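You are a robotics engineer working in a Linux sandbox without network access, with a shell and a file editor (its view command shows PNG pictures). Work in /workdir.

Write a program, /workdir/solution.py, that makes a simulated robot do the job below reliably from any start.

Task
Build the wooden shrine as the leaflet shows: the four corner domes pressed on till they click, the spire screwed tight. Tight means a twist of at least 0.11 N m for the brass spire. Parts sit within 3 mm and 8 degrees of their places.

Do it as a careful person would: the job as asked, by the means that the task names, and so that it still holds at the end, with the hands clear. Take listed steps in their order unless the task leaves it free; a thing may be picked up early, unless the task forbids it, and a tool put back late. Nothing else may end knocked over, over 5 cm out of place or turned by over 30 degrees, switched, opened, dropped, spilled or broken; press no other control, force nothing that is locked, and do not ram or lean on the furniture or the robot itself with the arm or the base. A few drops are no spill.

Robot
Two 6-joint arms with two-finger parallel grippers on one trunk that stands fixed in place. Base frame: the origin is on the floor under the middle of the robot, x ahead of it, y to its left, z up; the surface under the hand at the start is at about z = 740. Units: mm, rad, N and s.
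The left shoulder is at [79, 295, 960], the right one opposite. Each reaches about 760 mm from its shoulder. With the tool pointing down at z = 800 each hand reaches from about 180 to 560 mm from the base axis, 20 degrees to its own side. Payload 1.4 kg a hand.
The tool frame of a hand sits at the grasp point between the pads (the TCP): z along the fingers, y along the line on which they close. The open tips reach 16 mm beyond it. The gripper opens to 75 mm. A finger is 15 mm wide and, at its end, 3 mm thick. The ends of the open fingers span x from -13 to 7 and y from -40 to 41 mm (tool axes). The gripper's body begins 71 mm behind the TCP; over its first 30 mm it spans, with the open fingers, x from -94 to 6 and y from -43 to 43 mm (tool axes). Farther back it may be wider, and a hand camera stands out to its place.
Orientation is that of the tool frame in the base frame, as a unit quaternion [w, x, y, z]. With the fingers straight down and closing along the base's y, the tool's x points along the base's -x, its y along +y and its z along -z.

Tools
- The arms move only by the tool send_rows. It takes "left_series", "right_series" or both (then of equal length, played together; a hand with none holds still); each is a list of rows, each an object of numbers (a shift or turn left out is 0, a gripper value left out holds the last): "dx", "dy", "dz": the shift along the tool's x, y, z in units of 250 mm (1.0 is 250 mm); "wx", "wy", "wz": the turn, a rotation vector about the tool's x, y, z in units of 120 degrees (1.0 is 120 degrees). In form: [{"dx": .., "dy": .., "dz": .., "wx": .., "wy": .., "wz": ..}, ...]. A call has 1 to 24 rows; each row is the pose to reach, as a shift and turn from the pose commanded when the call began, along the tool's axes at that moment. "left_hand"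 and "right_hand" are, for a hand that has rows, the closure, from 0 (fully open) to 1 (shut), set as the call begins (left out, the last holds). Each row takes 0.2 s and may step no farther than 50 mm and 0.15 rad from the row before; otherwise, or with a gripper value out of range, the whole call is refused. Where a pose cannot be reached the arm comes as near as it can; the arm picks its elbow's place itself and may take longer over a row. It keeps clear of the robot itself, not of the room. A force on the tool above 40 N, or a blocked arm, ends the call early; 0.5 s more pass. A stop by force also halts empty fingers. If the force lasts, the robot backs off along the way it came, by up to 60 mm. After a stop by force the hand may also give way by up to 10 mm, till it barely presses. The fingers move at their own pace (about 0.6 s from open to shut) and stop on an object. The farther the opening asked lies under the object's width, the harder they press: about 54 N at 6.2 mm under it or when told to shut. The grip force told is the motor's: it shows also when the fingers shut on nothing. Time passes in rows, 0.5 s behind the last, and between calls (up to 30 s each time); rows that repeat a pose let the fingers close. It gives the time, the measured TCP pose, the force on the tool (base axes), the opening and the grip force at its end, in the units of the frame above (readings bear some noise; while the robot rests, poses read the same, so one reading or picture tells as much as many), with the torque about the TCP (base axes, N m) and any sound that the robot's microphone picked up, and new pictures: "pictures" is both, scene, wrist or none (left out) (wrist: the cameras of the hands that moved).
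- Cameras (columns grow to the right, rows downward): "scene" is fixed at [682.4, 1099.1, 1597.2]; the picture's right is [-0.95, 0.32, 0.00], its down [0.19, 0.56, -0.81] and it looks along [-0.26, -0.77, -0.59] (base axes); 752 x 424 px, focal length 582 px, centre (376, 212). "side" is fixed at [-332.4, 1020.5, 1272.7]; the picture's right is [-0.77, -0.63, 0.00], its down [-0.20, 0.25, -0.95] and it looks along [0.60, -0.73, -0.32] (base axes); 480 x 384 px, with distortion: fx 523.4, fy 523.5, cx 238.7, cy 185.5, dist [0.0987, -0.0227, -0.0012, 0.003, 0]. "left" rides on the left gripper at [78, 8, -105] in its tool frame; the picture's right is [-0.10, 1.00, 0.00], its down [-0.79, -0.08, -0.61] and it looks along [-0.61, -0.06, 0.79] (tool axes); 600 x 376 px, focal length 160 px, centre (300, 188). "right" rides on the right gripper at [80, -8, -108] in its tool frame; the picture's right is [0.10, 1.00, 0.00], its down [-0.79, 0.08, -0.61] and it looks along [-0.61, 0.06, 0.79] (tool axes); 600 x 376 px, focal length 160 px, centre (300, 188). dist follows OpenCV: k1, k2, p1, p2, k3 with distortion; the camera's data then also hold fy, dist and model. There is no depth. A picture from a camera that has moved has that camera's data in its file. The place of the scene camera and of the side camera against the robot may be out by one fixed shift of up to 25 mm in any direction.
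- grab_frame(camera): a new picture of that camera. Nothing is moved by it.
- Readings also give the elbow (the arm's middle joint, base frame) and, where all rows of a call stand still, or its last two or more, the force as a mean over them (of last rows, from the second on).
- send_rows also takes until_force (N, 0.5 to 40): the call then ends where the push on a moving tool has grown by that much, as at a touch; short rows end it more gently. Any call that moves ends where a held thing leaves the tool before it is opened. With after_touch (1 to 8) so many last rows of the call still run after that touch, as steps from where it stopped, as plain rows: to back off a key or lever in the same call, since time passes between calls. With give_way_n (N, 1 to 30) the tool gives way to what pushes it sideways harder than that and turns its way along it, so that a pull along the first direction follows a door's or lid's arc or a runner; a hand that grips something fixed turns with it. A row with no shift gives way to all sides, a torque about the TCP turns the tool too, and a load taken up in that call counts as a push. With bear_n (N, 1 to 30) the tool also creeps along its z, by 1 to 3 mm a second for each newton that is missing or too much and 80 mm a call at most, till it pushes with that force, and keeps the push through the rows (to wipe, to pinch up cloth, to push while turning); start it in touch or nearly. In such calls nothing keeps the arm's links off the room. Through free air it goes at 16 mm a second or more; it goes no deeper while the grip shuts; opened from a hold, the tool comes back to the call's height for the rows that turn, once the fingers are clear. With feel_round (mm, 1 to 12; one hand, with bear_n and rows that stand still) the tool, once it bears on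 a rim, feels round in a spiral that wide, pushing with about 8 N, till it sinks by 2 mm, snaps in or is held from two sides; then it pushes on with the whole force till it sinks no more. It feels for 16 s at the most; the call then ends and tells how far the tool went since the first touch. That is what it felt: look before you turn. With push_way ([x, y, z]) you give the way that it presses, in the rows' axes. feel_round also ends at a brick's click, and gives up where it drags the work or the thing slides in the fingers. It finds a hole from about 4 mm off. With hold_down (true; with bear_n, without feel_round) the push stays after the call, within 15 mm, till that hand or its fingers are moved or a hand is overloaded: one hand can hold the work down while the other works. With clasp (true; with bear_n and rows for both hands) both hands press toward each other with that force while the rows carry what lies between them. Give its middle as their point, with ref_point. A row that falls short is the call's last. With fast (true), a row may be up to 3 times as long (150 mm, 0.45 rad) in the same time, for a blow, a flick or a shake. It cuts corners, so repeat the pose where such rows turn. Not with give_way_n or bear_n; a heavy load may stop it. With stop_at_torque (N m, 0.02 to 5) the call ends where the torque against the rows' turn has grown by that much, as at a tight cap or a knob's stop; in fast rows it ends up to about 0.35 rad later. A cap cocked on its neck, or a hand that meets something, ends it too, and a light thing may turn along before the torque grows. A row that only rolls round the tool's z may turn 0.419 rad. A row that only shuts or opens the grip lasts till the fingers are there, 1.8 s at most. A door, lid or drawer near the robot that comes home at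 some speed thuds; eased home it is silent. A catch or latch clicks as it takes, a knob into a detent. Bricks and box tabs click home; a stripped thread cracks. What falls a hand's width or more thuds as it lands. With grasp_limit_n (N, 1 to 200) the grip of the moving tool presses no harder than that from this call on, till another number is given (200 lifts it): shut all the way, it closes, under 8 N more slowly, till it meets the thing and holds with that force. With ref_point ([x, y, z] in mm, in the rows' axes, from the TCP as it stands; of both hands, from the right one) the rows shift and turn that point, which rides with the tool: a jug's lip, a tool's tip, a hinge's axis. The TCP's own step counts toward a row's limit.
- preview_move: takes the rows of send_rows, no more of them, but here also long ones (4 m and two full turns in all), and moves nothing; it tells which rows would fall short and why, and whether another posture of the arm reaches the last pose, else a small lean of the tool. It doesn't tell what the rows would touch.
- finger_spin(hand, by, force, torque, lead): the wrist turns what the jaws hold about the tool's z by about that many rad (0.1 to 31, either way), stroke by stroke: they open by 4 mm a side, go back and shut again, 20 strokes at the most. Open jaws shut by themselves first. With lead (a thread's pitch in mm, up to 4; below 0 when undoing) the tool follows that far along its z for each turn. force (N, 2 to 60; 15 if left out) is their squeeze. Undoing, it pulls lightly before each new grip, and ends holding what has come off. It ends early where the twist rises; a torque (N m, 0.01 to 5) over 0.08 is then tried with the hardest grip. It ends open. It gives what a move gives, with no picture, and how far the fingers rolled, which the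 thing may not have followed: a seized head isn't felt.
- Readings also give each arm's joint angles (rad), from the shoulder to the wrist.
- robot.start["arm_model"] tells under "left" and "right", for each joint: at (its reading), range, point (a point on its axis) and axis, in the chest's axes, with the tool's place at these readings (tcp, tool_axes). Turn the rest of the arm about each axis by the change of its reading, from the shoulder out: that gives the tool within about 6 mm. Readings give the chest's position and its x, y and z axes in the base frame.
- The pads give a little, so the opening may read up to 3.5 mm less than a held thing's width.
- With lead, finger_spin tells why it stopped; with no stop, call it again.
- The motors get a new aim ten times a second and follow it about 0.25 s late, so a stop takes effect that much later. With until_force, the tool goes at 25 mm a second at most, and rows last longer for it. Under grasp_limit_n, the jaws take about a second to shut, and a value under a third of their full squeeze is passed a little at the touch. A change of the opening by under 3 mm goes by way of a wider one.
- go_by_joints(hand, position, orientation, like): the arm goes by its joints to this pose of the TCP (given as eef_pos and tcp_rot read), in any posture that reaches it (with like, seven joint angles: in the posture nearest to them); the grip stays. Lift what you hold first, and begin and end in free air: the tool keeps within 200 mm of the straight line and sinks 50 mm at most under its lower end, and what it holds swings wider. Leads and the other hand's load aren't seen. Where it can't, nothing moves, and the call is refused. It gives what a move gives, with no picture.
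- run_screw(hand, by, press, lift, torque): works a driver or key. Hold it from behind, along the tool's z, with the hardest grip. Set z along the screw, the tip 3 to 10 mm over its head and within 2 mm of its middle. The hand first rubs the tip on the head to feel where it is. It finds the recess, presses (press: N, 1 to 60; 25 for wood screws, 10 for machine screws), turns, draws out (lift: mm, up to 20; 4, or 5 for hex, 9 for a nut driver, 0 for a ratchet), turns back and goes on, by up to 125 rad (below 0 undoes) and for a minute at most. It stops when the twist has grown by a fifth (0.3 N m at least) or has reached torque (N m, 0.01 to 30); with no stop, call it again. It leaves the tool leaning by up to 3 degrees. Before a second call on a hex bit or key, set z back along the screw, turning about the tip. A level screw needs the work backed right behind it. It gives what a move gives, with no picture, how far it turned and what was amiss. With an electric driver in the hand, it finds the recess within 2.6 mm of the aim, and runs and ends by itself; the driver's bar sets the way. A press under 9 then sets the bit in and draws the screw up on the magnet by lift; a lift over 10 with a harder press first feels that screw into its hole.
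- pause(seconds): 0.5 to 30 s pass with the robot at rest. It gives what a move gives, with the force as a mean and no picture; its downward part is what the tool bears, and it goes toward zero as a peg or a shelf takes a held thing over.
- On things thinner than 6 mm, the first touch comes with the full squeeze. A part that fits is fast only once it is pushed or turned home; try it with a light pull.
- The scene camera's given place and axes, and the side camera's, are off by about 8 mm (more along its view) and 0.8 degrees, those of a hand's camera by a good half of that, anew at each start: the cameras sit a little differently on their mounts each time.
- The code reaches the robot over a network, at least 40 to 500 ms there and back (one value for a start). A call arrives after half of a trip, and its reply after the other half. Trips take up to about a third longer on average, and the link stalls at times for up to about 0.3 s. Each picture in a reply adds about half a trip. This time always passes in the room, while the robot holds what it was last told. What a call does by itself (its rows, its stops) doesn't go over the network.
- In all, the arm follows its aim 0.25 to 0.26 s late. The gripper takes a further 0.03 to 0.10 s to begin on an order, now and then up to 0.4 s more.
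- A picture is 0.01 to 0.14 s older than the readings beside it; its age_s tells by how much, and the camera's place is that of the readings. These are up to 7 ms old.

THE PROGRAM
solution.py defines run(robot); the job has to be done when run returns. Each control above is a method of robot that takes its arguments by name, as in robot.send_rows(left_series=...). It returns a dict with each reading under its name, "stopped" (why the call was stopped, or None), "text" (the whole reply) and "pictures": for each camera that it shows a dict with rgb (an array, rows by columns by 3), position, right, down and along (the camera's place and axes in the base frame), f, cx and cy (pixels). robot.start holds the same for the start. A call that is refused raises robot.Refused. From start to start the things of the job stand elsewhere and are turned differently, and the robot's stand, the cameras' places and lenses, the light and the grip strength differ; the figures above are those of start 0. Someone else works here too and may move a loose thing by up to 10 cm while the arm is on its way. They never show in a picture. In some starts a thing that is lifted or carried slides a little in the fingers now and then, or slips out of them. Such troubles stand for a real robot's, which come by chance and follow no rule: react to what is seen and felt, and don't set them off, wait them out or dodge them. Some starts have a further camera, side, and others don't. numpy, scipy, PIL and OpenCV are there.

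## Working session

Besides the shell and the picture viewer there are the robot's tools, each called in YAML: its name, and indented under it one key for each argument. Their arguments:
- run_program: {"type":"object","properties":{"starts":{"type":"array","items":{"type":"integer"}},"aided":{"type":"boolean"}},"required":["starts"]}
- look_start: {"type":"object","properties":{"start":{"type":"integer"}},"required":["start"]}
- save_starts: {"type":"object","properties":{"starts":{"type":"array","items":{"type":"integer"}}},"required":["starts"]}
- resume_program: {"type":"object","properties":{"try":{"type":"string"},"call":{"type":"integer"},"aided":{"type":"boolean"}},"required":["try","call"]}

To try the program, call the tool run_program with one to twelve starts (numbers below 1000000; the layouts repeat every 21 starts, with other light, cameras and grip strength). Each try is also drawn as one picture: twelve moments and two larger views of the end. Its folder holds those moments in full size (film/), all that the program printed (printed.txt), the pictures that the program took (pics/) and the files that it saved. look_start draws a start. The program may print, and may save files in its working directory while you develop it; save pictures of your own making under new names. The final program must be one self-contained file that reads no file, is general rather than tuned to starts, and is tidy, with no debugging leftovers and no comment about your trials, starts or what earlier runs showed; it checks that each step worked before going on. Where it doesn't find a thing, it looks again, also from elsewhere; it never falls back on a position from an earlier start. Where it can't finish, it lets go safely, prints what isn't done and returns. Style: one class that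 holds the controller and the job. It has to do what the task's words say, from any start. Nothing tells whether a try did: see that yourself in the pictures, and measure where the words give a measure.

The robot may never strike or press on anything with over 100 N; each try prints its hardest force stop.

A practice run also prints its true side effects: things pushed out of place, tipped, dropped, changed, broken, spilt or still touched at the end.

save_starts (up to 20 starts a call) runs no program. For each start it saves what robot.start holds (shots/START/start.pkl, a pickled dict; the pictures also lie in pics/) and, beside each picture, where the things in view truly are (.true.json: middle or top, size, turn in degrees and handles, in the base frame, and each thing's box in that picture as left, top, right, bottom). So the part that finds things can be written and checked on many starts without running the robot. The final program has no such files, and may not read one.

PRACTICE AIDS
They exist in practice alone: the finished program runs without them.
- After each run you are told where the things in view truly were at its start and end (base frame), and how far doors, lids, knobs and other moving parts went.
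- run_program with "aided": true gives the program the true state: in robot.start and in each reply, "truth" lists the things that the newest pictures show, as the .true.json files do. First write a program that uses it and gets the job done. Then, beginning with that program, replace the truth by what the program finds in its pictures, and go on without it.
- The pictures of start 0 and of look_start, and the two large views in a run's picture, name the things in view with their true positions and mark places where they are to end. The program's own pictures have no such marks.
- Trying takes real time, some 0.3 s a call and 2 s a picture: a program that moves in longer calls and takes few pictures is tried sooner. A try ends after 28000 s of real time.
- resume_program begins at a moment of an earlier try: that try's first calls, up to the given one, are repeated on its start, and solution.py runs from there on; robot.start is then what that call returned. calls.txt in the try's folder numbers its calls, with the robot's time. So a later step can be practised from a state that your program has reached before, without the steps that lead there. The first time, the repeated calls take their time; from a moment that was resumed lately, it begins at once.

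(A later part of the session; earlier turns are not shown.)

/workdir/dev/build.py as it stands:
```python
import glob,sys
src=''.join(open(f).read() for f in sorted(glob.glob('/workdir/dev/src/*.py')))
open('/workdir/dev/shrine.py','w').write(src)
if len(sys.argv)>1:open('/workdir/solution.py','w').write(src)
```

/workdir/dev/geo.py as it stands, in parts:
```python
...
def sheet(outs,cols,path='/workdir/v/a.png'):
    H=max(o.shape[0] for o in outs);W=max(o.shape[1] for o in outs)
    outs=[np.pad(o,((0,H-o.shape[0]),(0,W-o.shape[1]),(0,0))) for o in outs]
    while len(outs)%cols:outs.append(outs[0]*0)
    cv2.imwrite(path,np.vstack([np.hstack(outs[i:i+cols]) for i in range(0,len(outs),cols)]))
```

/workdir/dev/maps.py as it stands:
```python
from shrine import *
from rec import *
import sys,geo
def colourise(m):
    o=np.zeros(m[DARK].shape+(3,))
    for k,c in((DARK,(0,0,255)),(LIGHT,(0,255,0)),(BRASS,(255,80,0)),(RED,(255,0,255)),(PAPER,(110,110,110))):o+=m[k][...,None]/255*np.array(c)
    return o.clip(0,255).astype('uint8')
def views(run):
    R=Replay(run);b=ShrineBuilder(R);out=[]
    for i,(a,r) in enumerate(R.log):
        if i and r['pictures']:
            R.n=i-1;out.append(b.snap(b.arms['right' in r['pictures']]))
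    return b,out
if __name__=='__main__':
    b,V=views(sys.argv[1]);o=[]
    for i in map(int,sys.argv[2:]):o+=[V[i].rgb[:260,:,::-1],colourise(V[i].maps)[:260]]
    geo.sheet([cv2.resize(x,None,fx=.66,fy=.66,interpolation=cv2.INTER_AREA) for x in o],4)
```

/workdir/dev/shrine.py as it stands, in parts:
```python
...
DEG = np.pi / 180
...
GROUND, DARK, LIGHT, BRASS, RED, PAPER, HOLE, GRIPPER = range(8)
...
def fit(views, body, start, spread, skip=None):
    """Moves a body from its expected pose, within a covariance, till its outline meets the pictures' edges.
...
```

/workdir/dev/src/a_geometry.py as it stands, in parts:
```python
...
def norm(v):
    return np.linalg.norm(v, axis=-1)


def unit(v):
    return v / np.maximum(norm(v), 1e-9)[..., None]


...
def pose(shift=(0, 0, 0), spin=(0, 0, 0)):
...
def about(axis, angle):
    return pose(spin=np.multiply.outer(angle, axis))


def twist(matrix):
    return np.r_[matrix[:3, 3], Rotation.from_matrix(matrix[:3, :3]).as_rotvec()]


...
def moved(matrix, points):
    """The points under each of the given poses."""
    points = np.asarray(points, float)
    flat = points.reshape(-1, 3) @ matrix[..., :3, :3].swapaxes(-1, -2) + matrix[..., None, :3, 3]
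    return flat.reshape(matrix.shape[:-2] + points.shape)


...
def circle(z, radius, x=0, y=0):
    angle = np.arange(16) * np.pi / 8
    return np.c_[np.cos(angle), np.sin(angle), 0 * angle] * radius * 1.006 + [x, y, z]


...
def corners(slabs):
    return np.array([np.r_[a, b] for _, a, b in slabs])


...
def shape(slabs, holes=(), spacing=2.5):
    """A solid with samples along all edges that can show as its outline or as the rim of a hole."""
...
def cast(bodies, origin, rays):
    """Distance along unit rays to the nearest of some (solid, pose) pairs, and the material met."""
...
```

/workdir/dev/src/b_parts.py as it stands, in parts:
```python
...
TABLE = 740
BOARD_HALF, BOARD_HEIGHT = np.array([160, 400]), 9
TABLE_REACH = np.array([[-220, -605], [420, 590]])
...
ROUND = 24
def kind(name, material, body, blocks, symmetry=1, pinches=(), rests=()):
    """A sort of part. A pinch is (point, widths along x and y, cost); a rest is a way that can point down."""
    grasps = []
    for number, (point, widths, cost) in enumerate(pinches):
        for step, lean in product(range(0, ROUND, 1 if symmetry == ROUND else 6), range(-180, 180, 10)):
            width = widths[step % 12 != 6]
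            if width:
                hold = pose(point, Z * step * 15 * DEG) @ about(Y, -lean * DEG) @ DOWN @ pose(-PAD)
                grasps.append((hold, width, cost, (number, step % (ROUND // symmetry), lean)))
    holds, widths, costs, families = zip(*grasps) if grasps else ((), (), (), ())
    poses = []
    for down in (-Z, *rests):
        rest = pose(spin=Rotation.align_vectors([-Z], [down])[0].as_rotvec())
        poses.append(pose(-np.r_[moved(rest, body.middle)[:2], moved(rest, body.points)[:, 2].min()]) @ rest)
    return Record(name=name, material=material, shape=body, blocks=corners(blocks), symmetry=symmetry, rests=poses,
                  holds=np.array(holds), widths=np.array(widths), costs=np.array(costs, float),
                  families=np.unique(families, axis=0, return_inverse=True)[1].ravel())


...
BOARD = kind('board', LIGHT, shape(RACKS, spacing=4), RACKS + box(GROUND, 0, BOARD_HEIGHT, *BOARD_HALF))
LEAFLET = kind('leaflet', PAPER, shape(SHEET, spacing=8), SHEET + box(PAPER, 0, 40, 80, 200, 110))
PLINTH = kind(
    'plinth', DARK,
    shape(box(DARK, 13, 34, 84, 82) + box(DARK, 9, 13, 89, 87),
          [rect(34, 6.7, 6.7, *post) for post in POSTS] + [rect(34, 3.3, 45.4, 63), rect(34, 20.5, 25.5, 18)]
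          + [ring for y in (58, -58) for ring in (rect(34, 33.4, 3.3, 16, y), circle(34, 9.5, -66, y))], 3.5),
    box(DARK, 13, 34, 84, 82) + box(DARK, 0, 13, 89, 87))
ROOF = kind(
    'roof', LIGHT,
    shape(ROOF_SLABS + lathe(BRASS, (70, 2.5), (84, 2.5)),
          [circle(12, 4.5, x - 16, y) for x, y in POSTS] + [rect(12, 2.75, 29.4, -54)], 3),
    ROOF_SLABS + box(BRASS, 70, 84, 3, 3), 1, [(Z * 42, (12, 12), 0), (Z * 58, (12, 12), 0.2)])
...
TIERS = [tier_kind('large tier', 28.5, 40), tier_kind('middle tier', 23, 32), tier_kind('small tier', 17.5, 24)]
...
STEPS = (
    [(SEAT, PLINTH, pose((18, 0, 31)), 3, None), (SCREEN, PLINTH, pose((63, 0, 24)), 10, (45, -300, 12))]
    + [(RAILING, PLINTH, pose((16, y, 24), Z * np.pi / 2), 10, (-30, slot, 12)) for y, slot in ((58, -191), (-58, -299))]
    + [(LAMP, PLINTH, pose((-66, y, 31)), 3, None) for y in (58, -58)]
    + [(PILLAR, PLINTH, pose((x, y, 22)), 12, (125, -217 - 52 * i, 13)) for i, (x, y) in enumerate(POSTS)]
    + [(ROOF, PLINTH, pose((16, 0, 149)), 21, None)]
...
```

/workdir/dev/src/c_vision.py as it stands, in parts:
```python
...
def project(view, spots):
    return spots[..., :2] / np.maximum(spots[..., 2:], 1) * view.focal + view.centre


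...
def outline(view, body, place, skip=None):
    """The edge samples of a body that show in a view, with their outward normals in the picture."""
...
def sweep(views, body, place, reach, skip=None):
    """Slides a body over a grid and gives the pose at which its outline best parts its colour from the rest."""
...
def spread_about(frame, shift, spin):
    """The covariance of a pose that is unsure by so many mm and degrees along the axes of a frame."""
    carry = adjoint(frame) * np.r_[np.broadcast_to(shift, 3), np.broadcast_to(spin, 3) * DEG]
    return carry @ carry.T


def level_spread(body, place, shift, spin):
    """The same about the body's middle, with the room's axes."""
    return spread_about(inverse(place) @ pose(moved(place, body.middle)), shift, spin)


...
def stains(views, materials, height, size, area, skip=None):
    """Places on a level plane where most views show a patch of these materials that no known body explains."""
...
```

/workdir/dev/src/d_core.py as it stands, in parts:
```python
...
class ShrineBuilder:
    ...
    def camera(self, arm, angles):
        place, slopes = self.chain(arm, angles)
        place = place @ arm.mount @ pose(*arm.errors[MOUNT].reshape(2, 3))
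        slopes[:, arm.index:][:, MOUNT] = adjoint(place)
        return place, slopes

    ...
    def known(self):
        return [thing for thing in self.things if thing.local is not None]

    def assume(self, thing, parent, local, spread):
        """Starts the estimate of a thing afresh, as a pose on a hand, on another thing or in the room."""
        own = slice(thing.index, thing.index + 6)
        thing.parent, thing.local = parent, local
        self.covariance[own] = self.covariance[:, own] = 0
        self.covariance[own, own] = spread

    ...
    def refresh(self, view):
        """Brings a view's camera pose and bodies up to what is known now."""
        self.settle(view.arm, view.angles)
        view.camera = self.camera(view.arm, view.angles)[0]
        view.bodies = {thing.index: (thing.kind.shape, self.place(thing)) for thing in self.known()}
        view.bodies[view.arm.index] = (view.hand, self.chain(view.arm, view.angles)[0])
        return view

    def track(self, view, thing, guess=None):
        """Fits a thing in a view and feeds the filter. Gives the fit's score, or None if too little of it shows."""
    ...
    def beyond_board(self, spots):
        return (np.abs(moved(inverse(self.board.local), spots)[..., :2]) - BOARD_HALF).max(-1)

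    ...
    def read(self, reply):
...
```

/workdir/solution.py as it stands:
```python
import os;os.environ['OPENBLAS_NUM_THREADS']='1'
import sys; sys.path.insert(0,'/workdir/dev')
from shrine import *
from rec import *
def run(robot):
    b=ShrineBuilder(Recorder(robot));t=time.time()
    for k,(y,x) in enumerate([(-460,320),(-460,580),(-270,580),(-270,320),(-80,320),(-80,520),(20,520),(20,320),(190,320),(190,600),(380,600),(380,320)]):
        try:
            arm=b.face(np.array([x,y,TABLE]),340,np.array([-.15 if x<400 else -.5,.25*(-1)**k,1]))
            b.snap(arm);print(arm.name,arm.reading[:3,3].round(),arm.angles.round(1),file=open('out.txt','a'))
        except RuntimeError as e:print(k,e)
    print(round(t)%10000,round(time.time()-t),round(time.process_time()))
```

```bash
cd /workdir/dev && cat > src/e_find.py <<'EOF'

    # Finding things.

    def floor(self, point):
        return TABLE + BOARD_HEIGHT * (self.board.local is None or self.beyond_board(point) < 0)

    def resting(self, sort, place):
        """The flat way of lying or standing that is nearest to a pose."""
        rest = max((rest @ about(Z, step * 15 * DEG) for rest in sort.rests
                    for step in range(0, ROUND, 1 if sort.symmetry == ROUND else 6 if sort.symmetry == 4 else 12)),
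                   key=lambda rest: rest[2, :3] @ place[2, :3])
        middle = moved(place, sort.shape.middle)
        level = pose(middle, np.cross(place[:3, :3] @ rest[2, :3], Z)) @ pose(-middle) @ place
        return pose(Z * (self.floor(middle) - moved(level, sort.blocks)[..., 2].min())) @ level

    def on_edge(self, sort, place):
        beyond = self.beyond_board(moved(place, sort.shape.points))
        return beyond.min() < 1 and beyond.max() > -1

    def identify(self, views, sorts, point, reach, spreads, skip=None):
        """Tries all ways in which parts of these sorts can rest near a point, and gives the best fit."""
        guesses = []
        for sort in sorts:
            for rest in sort.rests:
                upright = abs(rest[2, 2]) > 0.9
                period = 360 // max(sort.symmetry, 1 + (sort in TIERS)) if upright else 360
                yaws = range(-30, 31, 6) if sort in (BOARD, LEAFLET) else range(0, period, 15)
                trials = [(*sweep(views[:3], sort.shape, pose(point, Z * yaw * DEG) @ rest, reach, skip), sort)
                          for yaw in yaws]
                guesses += sorted(trials, key=lambda trial: -trial[0])[:6 if sort in (PLINTH, ROOF) else 2]
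        best = Record(score=0, size=0)
        for _, place, sort in sorted(guesses, key=lambda guess: -guess[0])[:6]:
            for number, (shift, spin) in enumerate(spreads):
                found = fit(views, sort.shape, place, level_spread(sort.shape, place, shift, spin), skip)
                found.kind, found.loose = sort, number > 0
                found.score = (found.score - 0.06 * number) * found.size / (found.size + 15)
                best = max(best, found, key=lambda each: each.score)
        return best

    def views_of(self, point, views, skip=None):
        """The views that show a point clearly, the nearest first."""
        good = []
        for view in views:
            offset = point - self.refresh(view).camera[:3, 3]
            pixel = project(view, offset @ view.camera[:3, :3])
            if (np.abs(pixel - view.centre) < view.centre - 12).all():
                bodies = [pair for index, pair in view.bodies.items() if index != skip]
                if cast(bodies, view.camera[:3, 3], unit(offset)[None])[0][0] > norm(offset) - 10:
                    good.append((norm(offset), view))
        return [view for _, view in sorted(good, key=lambda pair: pair[0])]

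    def table_area(self):
        spots = moved(self.board.local, [(x, y, 0) for x, y in product(*TABLE_REACH.T)])[:, :2]
        return np.array([spots.min(0), spots.max(0)])

    def register(self, thing, found, views):
        """Takes a thing into the filter where it was found."""
        shift, tilt = (3, 5) if found.loose else (0.3, 0.15)
        self.assume(thing, None, found.place, level_spread(thing.kind.shape, found.place, (5, 5, shift), (tilt, tilt, 3)))
        for view in views:
            self.track(view, thing)

    def first_bearing(self):
        """Finds the plinth in one picture and calibrates both arms on it."""
        area = np.array([[200, -650], [800, 550]])
        sightings = [(view, spot) for view in self.views for spot in stains([view], [DARK], TABLE + 40, 150, area)[:2]]
        best = Record(score=0.5, view=None)
        for view, spot in sorted(sightings, key=lambda pair: norm(pair[1] - pair[0].camera[:3, 3])):
            found = self.identify([view], [PLINTH], spot - 31 * Z, 45, [((8, 8, 12), (3, 3, 6))])
            if found.score > best.score and found.size > 500:
                best, best.view = found, view
            if best.score > 0.72:
                break
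        if best.view is None:
            raise RuntimeError('the plinth was not found')
        level = self.resting(PLINTH, best.place)
        self.assume(self.plinth, None, level, level_spread(PLINTH.shape, level, (60, 60, 3), (1.5, 1.5, 10)))
        self.track(best.view, self.plinth, best.place)
        for view in self.views_of(self.middle(self.plinth), self.views, self.plinth.index):
            self.track(view, self.plinth)

    def find_big(self, thing, points, reach, spreads, enough):
        best = Record(score=enough, place=None)
        for point in points:
            views = self.views_of(point + 25 * Z, self.views, thing.index)[:5]
            found = self.identify(views, [thing.kind], point, reach, spreads, thing.index)
            if found.score > best.score:
                best, best.views = found, views
            if best.score > enough + 0.25:
                break
        if best.place is None:
            raise RuntimeError(f'the {thing.kind.name} was not found')
        return best

    def find_board(self):
        area = np.array([[250, -650], [750, 500]])
        spots = stains([self.refresh(view) for view in self.views], [LIGHT], TABLE + 22, 130, area)[:3]
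        found = self.find_big(self.board, [spot - 22 * Z for spot in spots], 70, [((6, 6, 5), (1.5, 1.5, 3))], 0.3)
        middle = moved(found.place, BOARD.shape.middle)
        found.place = pose((*middle[:2], TABLE), twist(found.place)[3:] * Z) @ BOARD.rests[0]
        for part, step in zip(self.parts, STEPS):
            if step[4]:
                self.assume(part, self.board, pose(step[4]), spread_about(np.eye(4), 0.5, 1.5))
        self.register(self.board, found, found.views)

    def find_slab(self, thing, materials, height):
        spots = stains([self.refresh(view) for view in self.views], materials, TABLE + height, 140, self.table_area(),
                       thing.index)[:3]
        points = [np.r_[spot[:2], self.floor(spot)] for spot in spots]
        found = self.find_big(thing, points, 40, [((6, 6, 0.5), (0.3, 0.3, 6)), ((6, 6, 4), (3, 3, 6))], 0.45)
        if not self.on_edge(thing.kind, found.place):
            found.place, found.loose = self.resting(thing.kind, found.place), False
        self.register(thing, found, found.views)

    def find_leaflet(self):
        points = moved(self.board.local, [(290, -40, 0), (290, 60, 0), (290, -140, 0)])
        found = self.find_big(self.leaflet, points, 70, [((8, 8, 1), (0.5, 1, 3))], 0.1)
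        self.assume(self.leaflet, None, found.place, np.eye(6))
EOF
python3 - <<'EOF'
s=open('/workdir/dev/src/b_parts.py').read()
s=s.replace("moved(rest, body.points)[:, 2].min()])","moved(rest, corners(blocks))[..., 2].min()])")
open('/workdir/dev/src/b_parts.py','w').write(s)
EOF
cat > t1.py <<'EOF'
import os;os.environ['OPENBLAS_NUM_THREADS']='1'
from maps import *
import glob
np.set_printoptions(precision=1,suppress=True,linewidth=170)
def overlay(b,view,things=None,sc=1.3,crop=(0,0,600,270)):
    b.refresh(view);im=cv2.resize((255*(view.rgb/255.)**.75).astype('uint8')[...,::-1],None,fx=sc,fy=sc,interpolation=cv2.INTER_CUBIC)
    for t in things or b.known():
        for u,v in outline(view,t.kind.shape,b.place(t),t.index).pixel:cv2.circle(im,(int(((u+.5)*sc-.5)*16),int(((v+.5)*sc-.5)*16)),8,(0,255,0),-1,cv2.LINE_AA,4)
    l,t,r,bb=[max(0,int(c*sc)) for c in crop];return im[t:bb,l:r]
def desc(b,t):
    T=b.place(t);return f"{t.kind.name} {b.middle(t)} y{np.degrees(np.arctan2(T[1,0],T[0,0]))-90:.1f} t{np.degrees(np.arccos(min(1,T[2,2]))):.1f}"
if __name__=='__main__':
  o=[]
  for s in sys.argv[1:]:
    run=glob.glob(f'../runs/01[67]_start{s}')[0].split('/')[-1]
    b,V=views(run);b.views=V;t=time.time();ts=[]
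    tr={x['name']:x for a,r in b.robot.log for x in r['truth']}
    orig=b.identify
    def ident(*a,**k):
        f=orig(*a,**k);ts.append(f'{a[1][0].name[:2]}{f.score:.2f}');return f
    b.identify=ident
    try:
        b.first_bearing();b.find_board();b.find_slab(b.plinth,[DARK],43);b.find_slab(b.roof,[LIGHT,DARK],21);b.find_leaflet()
    except RuntimeError as e:print(e)
    print(s,round(time.time()-t),*ts)
    for th,n in((b.plinth,'shrine plinth'),(b.roof,'shrine roof'),(b.parts[1],'fretted back screen')):
        if th.local is not None:print('   ',desc(b,th),tr[n]['centre'],tr[n]['yaw'])
    o+=[overlay(b,V[i]) for i in((2,9) if len(sys.argv)>2 else range(0,12,2))]
  geo.sheet(o,2)
EOF
python3 build.py; python3 t1.py 16 2 9 11
```

```text
16 20 pl0.29 pl0.93 bo0.52 bo0.11 bo0.17 pl0.87 ro0.68 ro0.16 ro0.12 le0.54
    plinth [477.9 -10.5 770.4] y-90.4 t0.1 [479.0, -10.0, 766.0] -90.0
    roof [337.6 326.4 792.4] y-23.6 t0.3 [338.0, 326.0, 791.0] -24.0
    back screen [ 491.8 -310.9  808. ] y-90.3 t0.1 [495.0, -310.0, 808.0] -90.0
2 13 pl0.90 bo0.20 bo0.52 bo0.15 pl0.89 ro0.72 le0.56
    plinth [ 375.3 -119.7  767. ] y-84.7 t3.3 [378.0, -118.0, 762.0] -85.0
    roof [567.4  94.5 791.2] y-90.0 t0.2 [570.0, 95.0, 791.0] -90.0
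    back screen [ 543.9 -411.   808. ] y-90.0 t0.1 [545.0, -410.0, 808.0] -90.0
9 22 pl0.35 pl0.91 bo0.09 bo0.39 bo0.12 pl0.58 pl0.17 pl0.11 ro0.60 ro0.16 ro0.11 le0.49
    plinth [370.5 -64.7 772.3] y-263.3 t0.6 [368.0, -61.0, 766.0] 97.0
    roof [524.4 140.9 791.2] y-90.3 t0.3 [520.0, 145.0, 791.0] -90.0
    back screen [ 495.  -365.3  808.4] y-90.5 t0.1 [495.0, -360.0, 808.0] -90.0
the roof was not found
11 17 pl0.10 pl0.89 bo0.13 bo0.36 pl0.77 ro0.37 ro0.17 ro0.08
    plinth [494.4 -85.5 770.1] y-178.5 t0.7 [500.0, -93.0, 766.0] -179.0
    back screen [ 505.1 -352.8  808.2] y-89.9 t0.1 [495.0, -360.0, 808.0] -90.0
```

View /workdir/v/a.png

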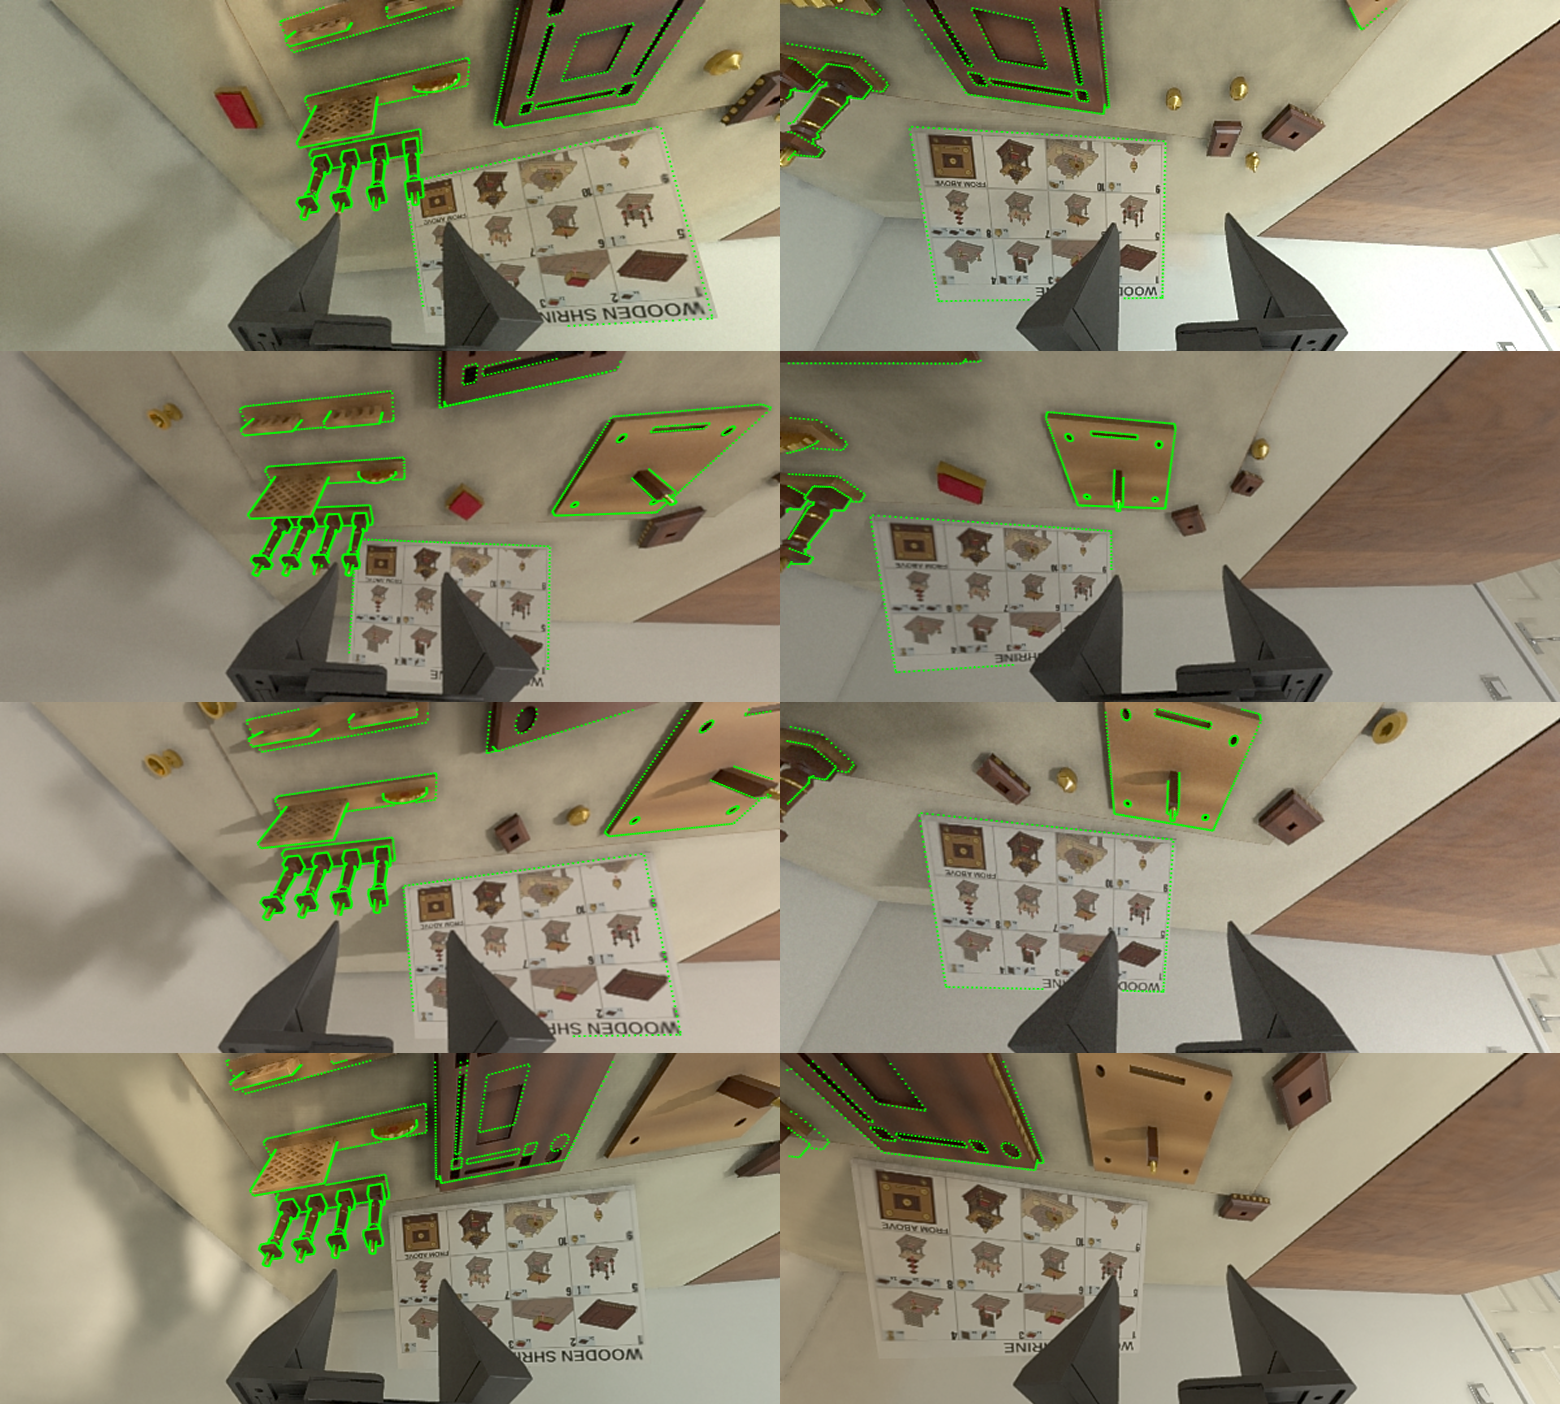

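```bash
cd /workdir; ls; ls dev dev/src; wc -l dev/src/*; cat dev/src/a_geometry.py dev/src/b_parts.py
```

```text
dev
lst.py
lst2.py
mont.py
pics
runs
shots
solution.py
start0
tri.py
v
dev:
X0.pkl
__pycache__
an1.py
an2.py
boot.py
build.py
cal1.py
cal2.pkl
cal2.py
cal3.py
cal4.py
cal5.py
cal6.py
cal_007_start0.pkl
cal_007_start1.pkl
cal_007_start12.pkl
col.py
exp.py
fr.py
geo.py
gfit.py
hand.py
held.py
kin.py
leaf.py
maps.py
pics0.pkl
pics1.pkl
pics2.pkl
probe.py
rec.py
room.py
show.py
shrine.py
side.py
src
t1.py
tmp.py

dev/src:
a_geometry.py
b_parts.py
c_vision.py
d_core.py
e_find.py
  244 dev/src/a_geometry.py
  101 dev/src/b_parts.py
  175 dev/src/c_vision.py
  365 dev/src/d_core.py
  118 dev/src/e_find.py
 1003 total
"""Builds the wooden shrine with two soft arms and their hand cameras.

The outlines of the known parts are fitted to each picture. One Kalman filter keeps the poses of
the parts together with the errors of the arms, so every look also calibrates the robot. A planner
picks the hand, the grasp and any stops on the way for each part, and every step is checked.
Units are mm, rad and N. A part's origin is the middle of its foot, and its x points to the back.
"""
from itertools import product
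from types import SimpleNamespace as Record

import cv2
import numpy as np
from scipy.spatial.transform import Rotation

X, Y, Z = np.eye(3)
DEG = np.pi / 180


# Rigid motions. Most of these also work on stacks.

def norm(v):
    return np.linalg.norm(v, axis=-1)


def unit(v):
    return v / np.maximum(norm(v), 1e-9)[..., None]


def ramp(value, zero, one):
    return np.clip((value - zero) / (one - zero), 0, 1)


def pose(shift=(0, 0, 0), spin=(0, 0, 0)):
    shift, spin = np.broadcast_arrays(np.asarray(shift, float), np.asarray(spin, float))
    matrix = np.zeros(shift.shape[:-1] + (4, 4))
    turn = Rotation.from_rotvec(spin.reshape(-1, 3).copy()).as_matrix()
    matrix[..., :3, :3] = turn.reshape(shift.shape + (3,))
    matrix[..., :3, 3] = shift
    matrix[..., 3, 3] = 1
    return matrix


def about(axis, angle):
    return pose(spin=np.multiply.outer(angle, axis))


def twist(matrix):
    return np.r_[matrix[:3, 3], Rotation.from_matrix(matrix[:3, :3]).as_rotvec()]


def inverse(matrix):
    return np.linalg.inv(matrix)


def moved(matrix, points):
    """The points under each of the given poses."""
    points = np.asarray(points, float)
    flat = points.reshape(-1, 3) @ matrix[..., :3, :3].swapaxes(-1, -2) + matrix[..., None, :3, 3]
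    return flat.reshape(matrix.shape[:-2] + points.shape)


def adjoint(matrix):
    """Carries a small motion (shift, spin) from a frame into that frame's parent."""
    result = np.zeros((6, 6))
    result[:3, :3] = result[3:, 3:] = matrix[:3, :3]
    result[:3, 3:] = np.cross(matrix[:3, 3], matrix[:3, :3].T).T
    return result


DOWN = about(Y, np.pi)


# Shapes: unions of convex slabs, each spanned between two rings of points.

GROUND, DARK, LIGHT, BRASS, RED, PAPER, HOLE, GRIPPER = range(8)


def rect(z, half_x, half_y, x=0, y=0):
    return np.array([[x + a * half_x, y + b * half_y, z] for a, b in ((1, 1), (-1, 1), (-1, -1), (1, -1))], float)


def circle(z, radius, x=0, y=0):
    angle = np.arange(16) * np.pi / 8
    return np.c_[np.cos(angle), np.sin(angle), 0 * angle] * radius * 1.006 + [x, y, z]


def loft(material, *rings):
    return [(material, a, b) for a, b in zip(rings, rings[1:])]


def box(material, bottom, top, *outline):
    return loft(material, rect(bottom, *outline), rect(top, *outline))


def lathe(material, *profile):
    return loft(material, *[circle(z, radius) for z, radius in profile])


def corners(slabs):
    return np.array([np.r_[a, b] for _, a, b in slabs])


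def side_normals(a, b):
    normals = unit(np.cross(np.roll(b, -1, 0) - a, b - np.roll(a, -1, 0)))
    middle = (a + b).mean(0) / 2
    up = unit(np.cross(a[1] - a[0], a[2] - a[1]))
    return normals * np.sign(((a - middle) * normals).sum(1))[:, None], up * np.sign(up @ (middle - a[0]))


def solid(slabs):
    """A shape that rays can be cast at."""
    planes = []
    for _, a, b in slabs:
        sides, up = side_normals(a, b)
        faces = np.r_[np.c_[sides, (sides * a).sum(1)], [np.r_[-up, -up @ a[0]], np.r_[up, up @ b[0]]]]
        planes.append(np.resize(faces, (18, 4)))
    hulls = [np.r_[a, b] for _, a, b in slabs]
    points = np.concatenate(hulls)
    middle = (points.min(0) + points.max(0)) / 2
    return Record(planes=np.array(planes), hulls=hulls, materials=np.array([slab[0] for slab in slabs]),
                  centres=np.array([hull.mean(0) for hull in hulls]), points=points,
                  radii=np.array([norm(hull - hull.mean(0)).max() for hull in hulls]),
                  middle=middle, radius=norm(points - middle).max())


def shape(slabs, holes=(), spacing=2.5):
    """A solid with samples along all edges that can show as its outline or as the rim of a hole."""
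    samples = []

    def edge(start, end, first, second, material):
        length = norm(end - start)
        count = max(1, round(length / spacing))
        if length > 0.8:
            for share in (np.arange(count) + 0.5) / count:
                samples.append([*(start + (end - start) * share), *((end - start) / count), *first, *second, material])

    for material, a, b in slabs:
        sides, up = side_normals(a, b)
        for i in range(len(a)):
            edge(a[i - 1], a[i], sides[i - 1], -up, material)
            edge(b[i - 1], b[i], sides[i - 1], up, material)
            edge(a[i], b[i], sides[i], sides[i - 1], material)
    for ring in holes:
        for start, end in zip(ring, np.roll(ring, -1, 0)):
            edge(start, end, Z, unit(np.cross(end - start, Z)), HOLE)
    samples = np.array(samples)
    result = solid(slabs)
    result.edges = Record(point=samples[:, :3], run=samples[:, 3:6], first=samples[:, 6:9],
                          second=samples[:, 9:12], material=samples[:, 12].astype(int))
    return result


def cast(bodies, origin, rays):
    """Distance along unit rays to the nearest of some (solid, pose) pairs, and the material met."""
    distance, material = np.full(len(rays), np.inf), np.full(len(rays), GROUND)
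    for body, place in bodies:
        start, ways = (origin - place[:3, 3]) @ place[:3, :3], rays @ place[:3, :3]
        offsets = body.centres - start
        ray, slab = np.nonzero((offsets ** 2).sum(1) - (ways @ offsets.T) ** 2 < body.radii ** 2)
        if len(ray):
            slope = np.einsum('nmi,ni->nm', body.planes[slab, :, :3], ways[ray])
            slope[np.abs(slope) < 1e-9] = 1e-9
            crossing = (body.planes[..., 3] - body.planes[..., :3] @ start)[slab] / slope
            enter = np.where(slope < 0, crossing, -np.inf).max(1)
            leave = np.where(slope > 0, crossing, np.inf).min(1)
            hits = np.nonzero((enter > 0) & (enter < np.minimum(leave, distance[ray])))[0]
            hits = hits[np.argsort(-enter[hits])]
            distance[ray[hits]], material[ray[hits]] = enter[hits], body.materials[slab[hits]]
    return distance, material


def gaps(movers, blocks, limit):
    """For each set of moving blocks, its least distance to the fixed ones (by separating axes)."""
    result = np.full(len(movers), float(limit))
    low, high = movers.min(2)[:, :, None], movers.max(2)[:, :, None]
    near = ((low < blocks.max(1) + limit) & (high > blocks.min(1) - limit)).all(-1)
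    case, mover, block = np.nonzero(near)
    first, second = np.triu_indices(12, 1)
    for start in range(0, len(case), 1000):
        chunk = slice(start, start + 1000)
        a, b = movers[case[chunk], mover[chunk]], blocks[block[chunk]]
        runs = np.concatenate([c[:, [1, 3, 4, 5, 6, 7]] - c[:, [0, 0, 0, 1, 2, 3]] for c in (a, b)], 1)
        axes = unit(np.cross(runs[:, first], runs[:, second]) + 1e-6).swapaxes(1, 2)
        a, b = a @ axes, b @ axes
        np.minimum.at(result, case[chunk], np.maximum(a.min(1) - b.max(1), b.min(1) - a.max(1)).max(1))
    return result


# The arm as built. Poses are taken from its shoulder, angles in the order of its six joints.

LINKS = np.array([[0, 0, 0], [20, 0, 0], [0, 0, 264], [245, 0, 60], [0, 0, -74], [0, 0, 0]], float)
AXES = np.array([Z, Y, Y, Y, X, Z])
FLANGE = pose((-44, 0, -166.3)) @ DOWN
LIMITS = np.array([[-2.0, -1.0, -1.23, -3.106, -1.535, -2.059], [2.0, 2.059, 1.483, -0.035, 1.535, 2.059]])
LINK_WEIGHTS = np.array([0, 14.4, 9.6, 4.6, 3.9, 6.9])
LINK_MIDDLES = np.array([[0, 0, 0], [0, 0, 132], [122, 0, 30], [50, 0, -59], [0, 0, 0], [-10, 0, -65]], float)
PAD = np.array([1.0, 0, 10])
FOREARM = corners(box(GRIPPER, 25, 95, 125, 38, 155))
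WRIST = corners(box(GRIPPER, -105, 30, 62, 36, 28))
PALM = (box(GRIPPER, -88, -58, 51, 46, -44) + box(GRIPPER, -200, -88, 33, 33, -44)
        + box(GRIPPER, -128, -108, 42, 8, 30) + box(GRIPPER, -132, -98, 17, 22, 85))


def fingers(opening):
    def ring(z, back, thickness, side):
        return rect(z, (7 - back) / 2, thickness / 2, (7 + back) / 2, side * (opening + thickness) / 2)

    return [slab for side in (1, -1) for slab in loft(
        GRIPPER, ring(16, -3, 3, side), ring(-31, -51, 17.5, side))
        + loft(GRIPPER, ring(-31, -90, 17.5, side), ring(-70, -92, 33, side))]


def link_frames(angles):
    frames = [np.eye(4)]
    for i in range(6):
        frames.append(frames[-1] @ pose(LINKS[i], np.multiply.outer(angles[..., i], AXES[i])))
    return frames[1:] + [frames[-1] @ FLANGE]


def joint_angles(tool):
    """Inverse kinematics. A pose out of reach gives an elbow angle beyond its limit."""
    wrist = tool @ inverse(FLANGE)
    swing = np.arctan2(wrist[..., 1, 3], wrist[..., 0, 3])
    wrist = about(Z, -swing) @ wrist
    pitch = np.arctan2(wrist[..., 0, 2], wrist[..., 2, 2])
    out = wrist[..., 0, 3] - LINKS[1, 0] - LINKS[4, 2] * np.sin(pitch)
    up = wrist[..., 2, 3] - LINKS[4, 2] * np.cos(pitch)
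    upper, fore = norm(LINKS[2:4])
    bend = np.arccos(np.clip((out ** 2 + up ** 2 - upper ** 2 - fore ** 2) / (2 * upper * fore), -1, 1))
    shoulder = np.arctan2(out, up) - np.arctan2(fore * np.sin(bend), upper + fore * np.cos(bend))
    elbow = bend - np.arctan2(LINKS[3, 0], LINKS[3, 2])
    return np.stack([swing, shoulder, elbow, pitch - shoulder - elbow, np.arcsin(np.clip(-wrist[..., 1, 2], -1, 1)),
                     np.arctan2(wrist[..., 1, 0], wrist[..., 1, 1])], -1)


def joint_room(angles):
    return np.minimum(angles - LIMITS[0], LIMITS[1] - angles).min(-1)


def gravity_torques(angles):
    frames = link_frames(angles)[:6]
    middles = np.array([moved(frame, middle) for frame, middle in zip(frames, LINK_MIDDLES)])
    return np.array([frame[:3, :3] @ AXES[i] @ np.cross(Z, LINK_WEIGHTS[i:] @ (middles[i:] - frame[:3, 3]))
                     for i, frame in enumerate(frames)]) / 1000


# The kit.

TABLE = 740
BOARD_HALF, BOARD_HEIGHT = np.array([160, 400]), 9
TABLE_REACH = np.array([[-220, -605], [420, 590]])
ROOM = corners(box(GROUND, -60, 0, 450, 900, 230, 280) + box(GROUND, -60, 900, 900, 50, 0, -660))
BENCH = corners(box(GROUND, 800, 890, 150, 490, -15) + box(GROUND, 890, 1700, 45, 45))
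ROUND = 24


def kind(name, material, body, blocks, symmetry=1, pinches=(), rests=()):
    """A sort of part. A pinch is (point, widths along x and y, cost); a rest is a way that can point down."""
    grasps = []
    for number, (point, widths, cost) in enumerate(pinches):
        for step, lean in product(range(0, ROUND, 1 if symmetry == ROUND else 6), range(-180, 180, 10)):
            width = widths[step % 12 != 6]
            if width:
                hold = pose(point, Z * step * 15 * DEG) @ about(Y, -lean * DEG) @ DOWN @ pose(-PAD)
                grasps.append((hold, width, cost, (number, step % (ROUND // symmetry), lean)))
    holds, widths, costs, families = zip(*grasps) if grasps else ((), (), (), ())
    poses = []
    for down in (-Z, *rests):
        rest = pose(spin=Rotation.align_vectors([-Z], [down])[0].as_rotvec())
        poses.append(pose(-np.r_[moved(rest, body.middle)[:2], moved(rest, corners(blocks))[..., 2].min()]) @ rest)
    return Record(name=name, material=material, shape=body, blocks=corners(blocks), symmetry=symmetry, rests=poses,
                  holds=np.array(holds), widths=np.array(widths), costs=np.array(costs, float),
                  families=np.unique(families, axis=0, return_inverse=True)[1].ravel())


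def turned_kind(name, profile, pinch_height, rests):
    radius = max(r for _, r in profile)
    return kind(name, BRASS, shape(lathe(BRASS, *profile), spacing=2), box(BRASS, 0, profile[-1][0], radius, radius),
                ROUND, [(Z * pinch_height, (2 * radius, 2 * radius), 0)], rests)


def plate_kind(name, half, height, spots):
    slabs = box(LIGHT, 0, height, 3, half)
    return kind(name, LIGHT, shape(slabs), slabs, 2, [((0, y, z), (6, 0), cost) for y, z, cost in spots], [X])


def tier_kind(name, a, b):
    body = shape(box(DARK, 0, 12, a - 1.4, b - 1.4) + box(DARK, 12, 13, a, b)
                 + loft(DARK, rect(13, a, b), rect(20, a - 6.2, b - 8.3)), [rect(20, 6.4, 6.4)], 2)
    return kind(name, DARK, body, box(DARK, 0, 20, a, b), 1, [(Z * 12, (2 * a, 2 * b * (b < 33)), 0)], [Z])


POSTS = [(63, 58), (63, -58), (-31, 58), (-31, -58)]
RACKS = box(LIGHT, 9, 22, 13, 100, -30, -245.5) + box(LIGHT, 9, 22, 13, 112, 45, -245.5) \
    + box(LIGHT, 9, 25, 16, 96, 125, -295.5)
SHEET = loft(PAPER, rect(0, 1, 210), rect(262, 1, 210, 152))
ROOF_SLABS = box(LIGHT, 0, 12, 67, 78) + box(DARK, 12, 70, 6, 6)

BOARD = kind('board', LIGHT, shape(RACKS, spacing=4), RACKS + box(GROUND, 0, BOARD_HEIGHT, *BOARD_HALF))
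LEAFLET = kind('leaflet', PAPER, shape(SHEET, spacing=8), SHEET + box(PAPER, 0, 40, 80, 200, 110))
PLINTH = kind(
    'plinth', DARK,
    shape(box(DARK, 13, 34, 84, 82) + box(DARK, 9, 13, 89, 87),
          [rect(34, 6.7, 6.7, *post) for post in POSTS] + [rect(34, 3.3, 45.4, 63), rect(34, 20.5, 25.5, 18)]
          + [ring for y in (58, -58) for ring in (rect(34, 33.4, 3.3, 16, y), circle(34, 9.5, -66, y))], 3.5),
    box(DARK, 13, 34, 84, 82) + box(DARK, 0, 13, 89, 87))
ROOF = kind(
    'roof', LIGHT,
    shape(ROOF_SLABS + lathe(BRASS, (70, 2.5), (84, 2.5)),
          [circle(12, 4.5, x - 16, y) for x, y in POSTS] + [rect(12, 2.75, 29.4, -54)], 3),
    ROOF_SLABS + box(BRASS, 70, 84, 3, 3), 1, [(Z * 42, (12, 12), 0), (Z * 58, (12, 12), 0.2)])
PILLAR = kind(
    'pillar', DARK,
    shape(box(DARK, 0, 12, 6.3, 6.3) + box(DARK, 12, 35, 11, 11) + box(DARK, 117.3, 127.3, 11, 11)
          + lathe(DARK, (35, 8.5), (41.5, 7.1), (48, 8.9), (101, 6.8), (104, 8.8), (108.6, 6.9), (117.3, 10.2))
          + lathe(BRASS, (127.3, 4), (148, 4))),
    box(DARK, 0, 127, 11, 11) + box(BRASS, 127, 148, 4, 4), 4, [(Z * 123, (22, 22), 0)], [X])
SEAT = kind(
    'seat', RED,
    shape(box(BRASS, 0, 18.2, 20, 25) + loft(RED, rect(18.2, 18, 23), rect(22.7, 18, 23), rect(26, 15.6, 20))),
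    box(RED, 0, 26, 20, 25), 2, [(Z * 15, (40, 50), 0)], [X, Y, Z])
CREST = kind(
    'crest', BRASS,
    shape(loft(BRASS, *[rect(z, 2.5, half) for z, half in ((0, 29), (13, 29), (24, 22), (32, 12), (35, 2))])),
    box(BRASS, 0, 35, 2.5, 29), 1, [(Z * 22, (5, 0), 0)], [X, -X])
SCREEN = plate_kind('back screen', 45, 112, [(0, 100, 0), (32, 100, 0.3), (-32, 100, 0.3)])
RAILING = plate_kind('railing', 33, 48, [(0, 39, 0), (22, 39, 0.5), (-22, 39, 0.5)])
LAMP = turned_kind('lamp', [(0, 9), (8.2, 9), (11, 3.9), (17.2, 5.3), (23.6, 3.9), (28.2, 10.4), (36.5, 10.5)],
                   30, [X - 0.04 * Z, Z])
DOME = turned_kind('dome', [(0, 10.8), (6, 10.8), (10.8, 11.7), (16.5, 10.4), (23, 2.5), (26, 2.9), (30.7, 0.3)],
                   12, [X - 0.08 * Z])
SPIRE = turned_kind('spire', [(0, 12), (2, 12), (5, 8), (9.8, 12.8), (19, 13), (26, 6.8), (27, 8.5), (31.5, 3.7),
                              (42, 0.5)], 13, [X - 0.06 * Z])
TIERS = [tier_kind('large tier', 28.5, 40), tier_kind('middle tier', 23, 32), tier_kind('small tier', 17.5, 24)]

# The leaflet's steps: part, what it goes on, its place there, how deep it goes in, and its slot in the racks.
STEPS = (
    [(SEAT, PLINTH, pose((18, 0, 31)), 3, None), (SCREEN, PLINTH, pose((63, 0, 24)), 10, (45, -300, 12))]
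    + [(RAILING, PLINTH, pose((16, y, 24), Z * np.pi / 2), 10, (-30, slot, 12)) for y, slot in ((58, -191), (-58, -299))]
    + [(LAMP, PLINTH, pose((-66, y, 31)), 3, None) for y in (58, -58)]
    + [(PILLAR, PLINTH, pose((x, y, 22)), 12, (125, -217 - 52 * i, 13)) for i, (x, y) in enumerate(POSTS)]
    + [(ROOF, PLINTH, pose((16, 0, 149)), 21, None)]
    + [(DOME, ROOF, pose((x - 16, y, 12)), 9, None) for x, y in POSTS]
    + [(tier, ROOF, pose(Z * z), 70 - z, None) for tier, z in zip(TIERS, (12, 32, 52))]
    + [(SPIRE, ROOF, pose(Z * 75), 9, None), (CREST, ROOF, pose((-54, 0, 4)), 8, (45, -175, 14))])
```

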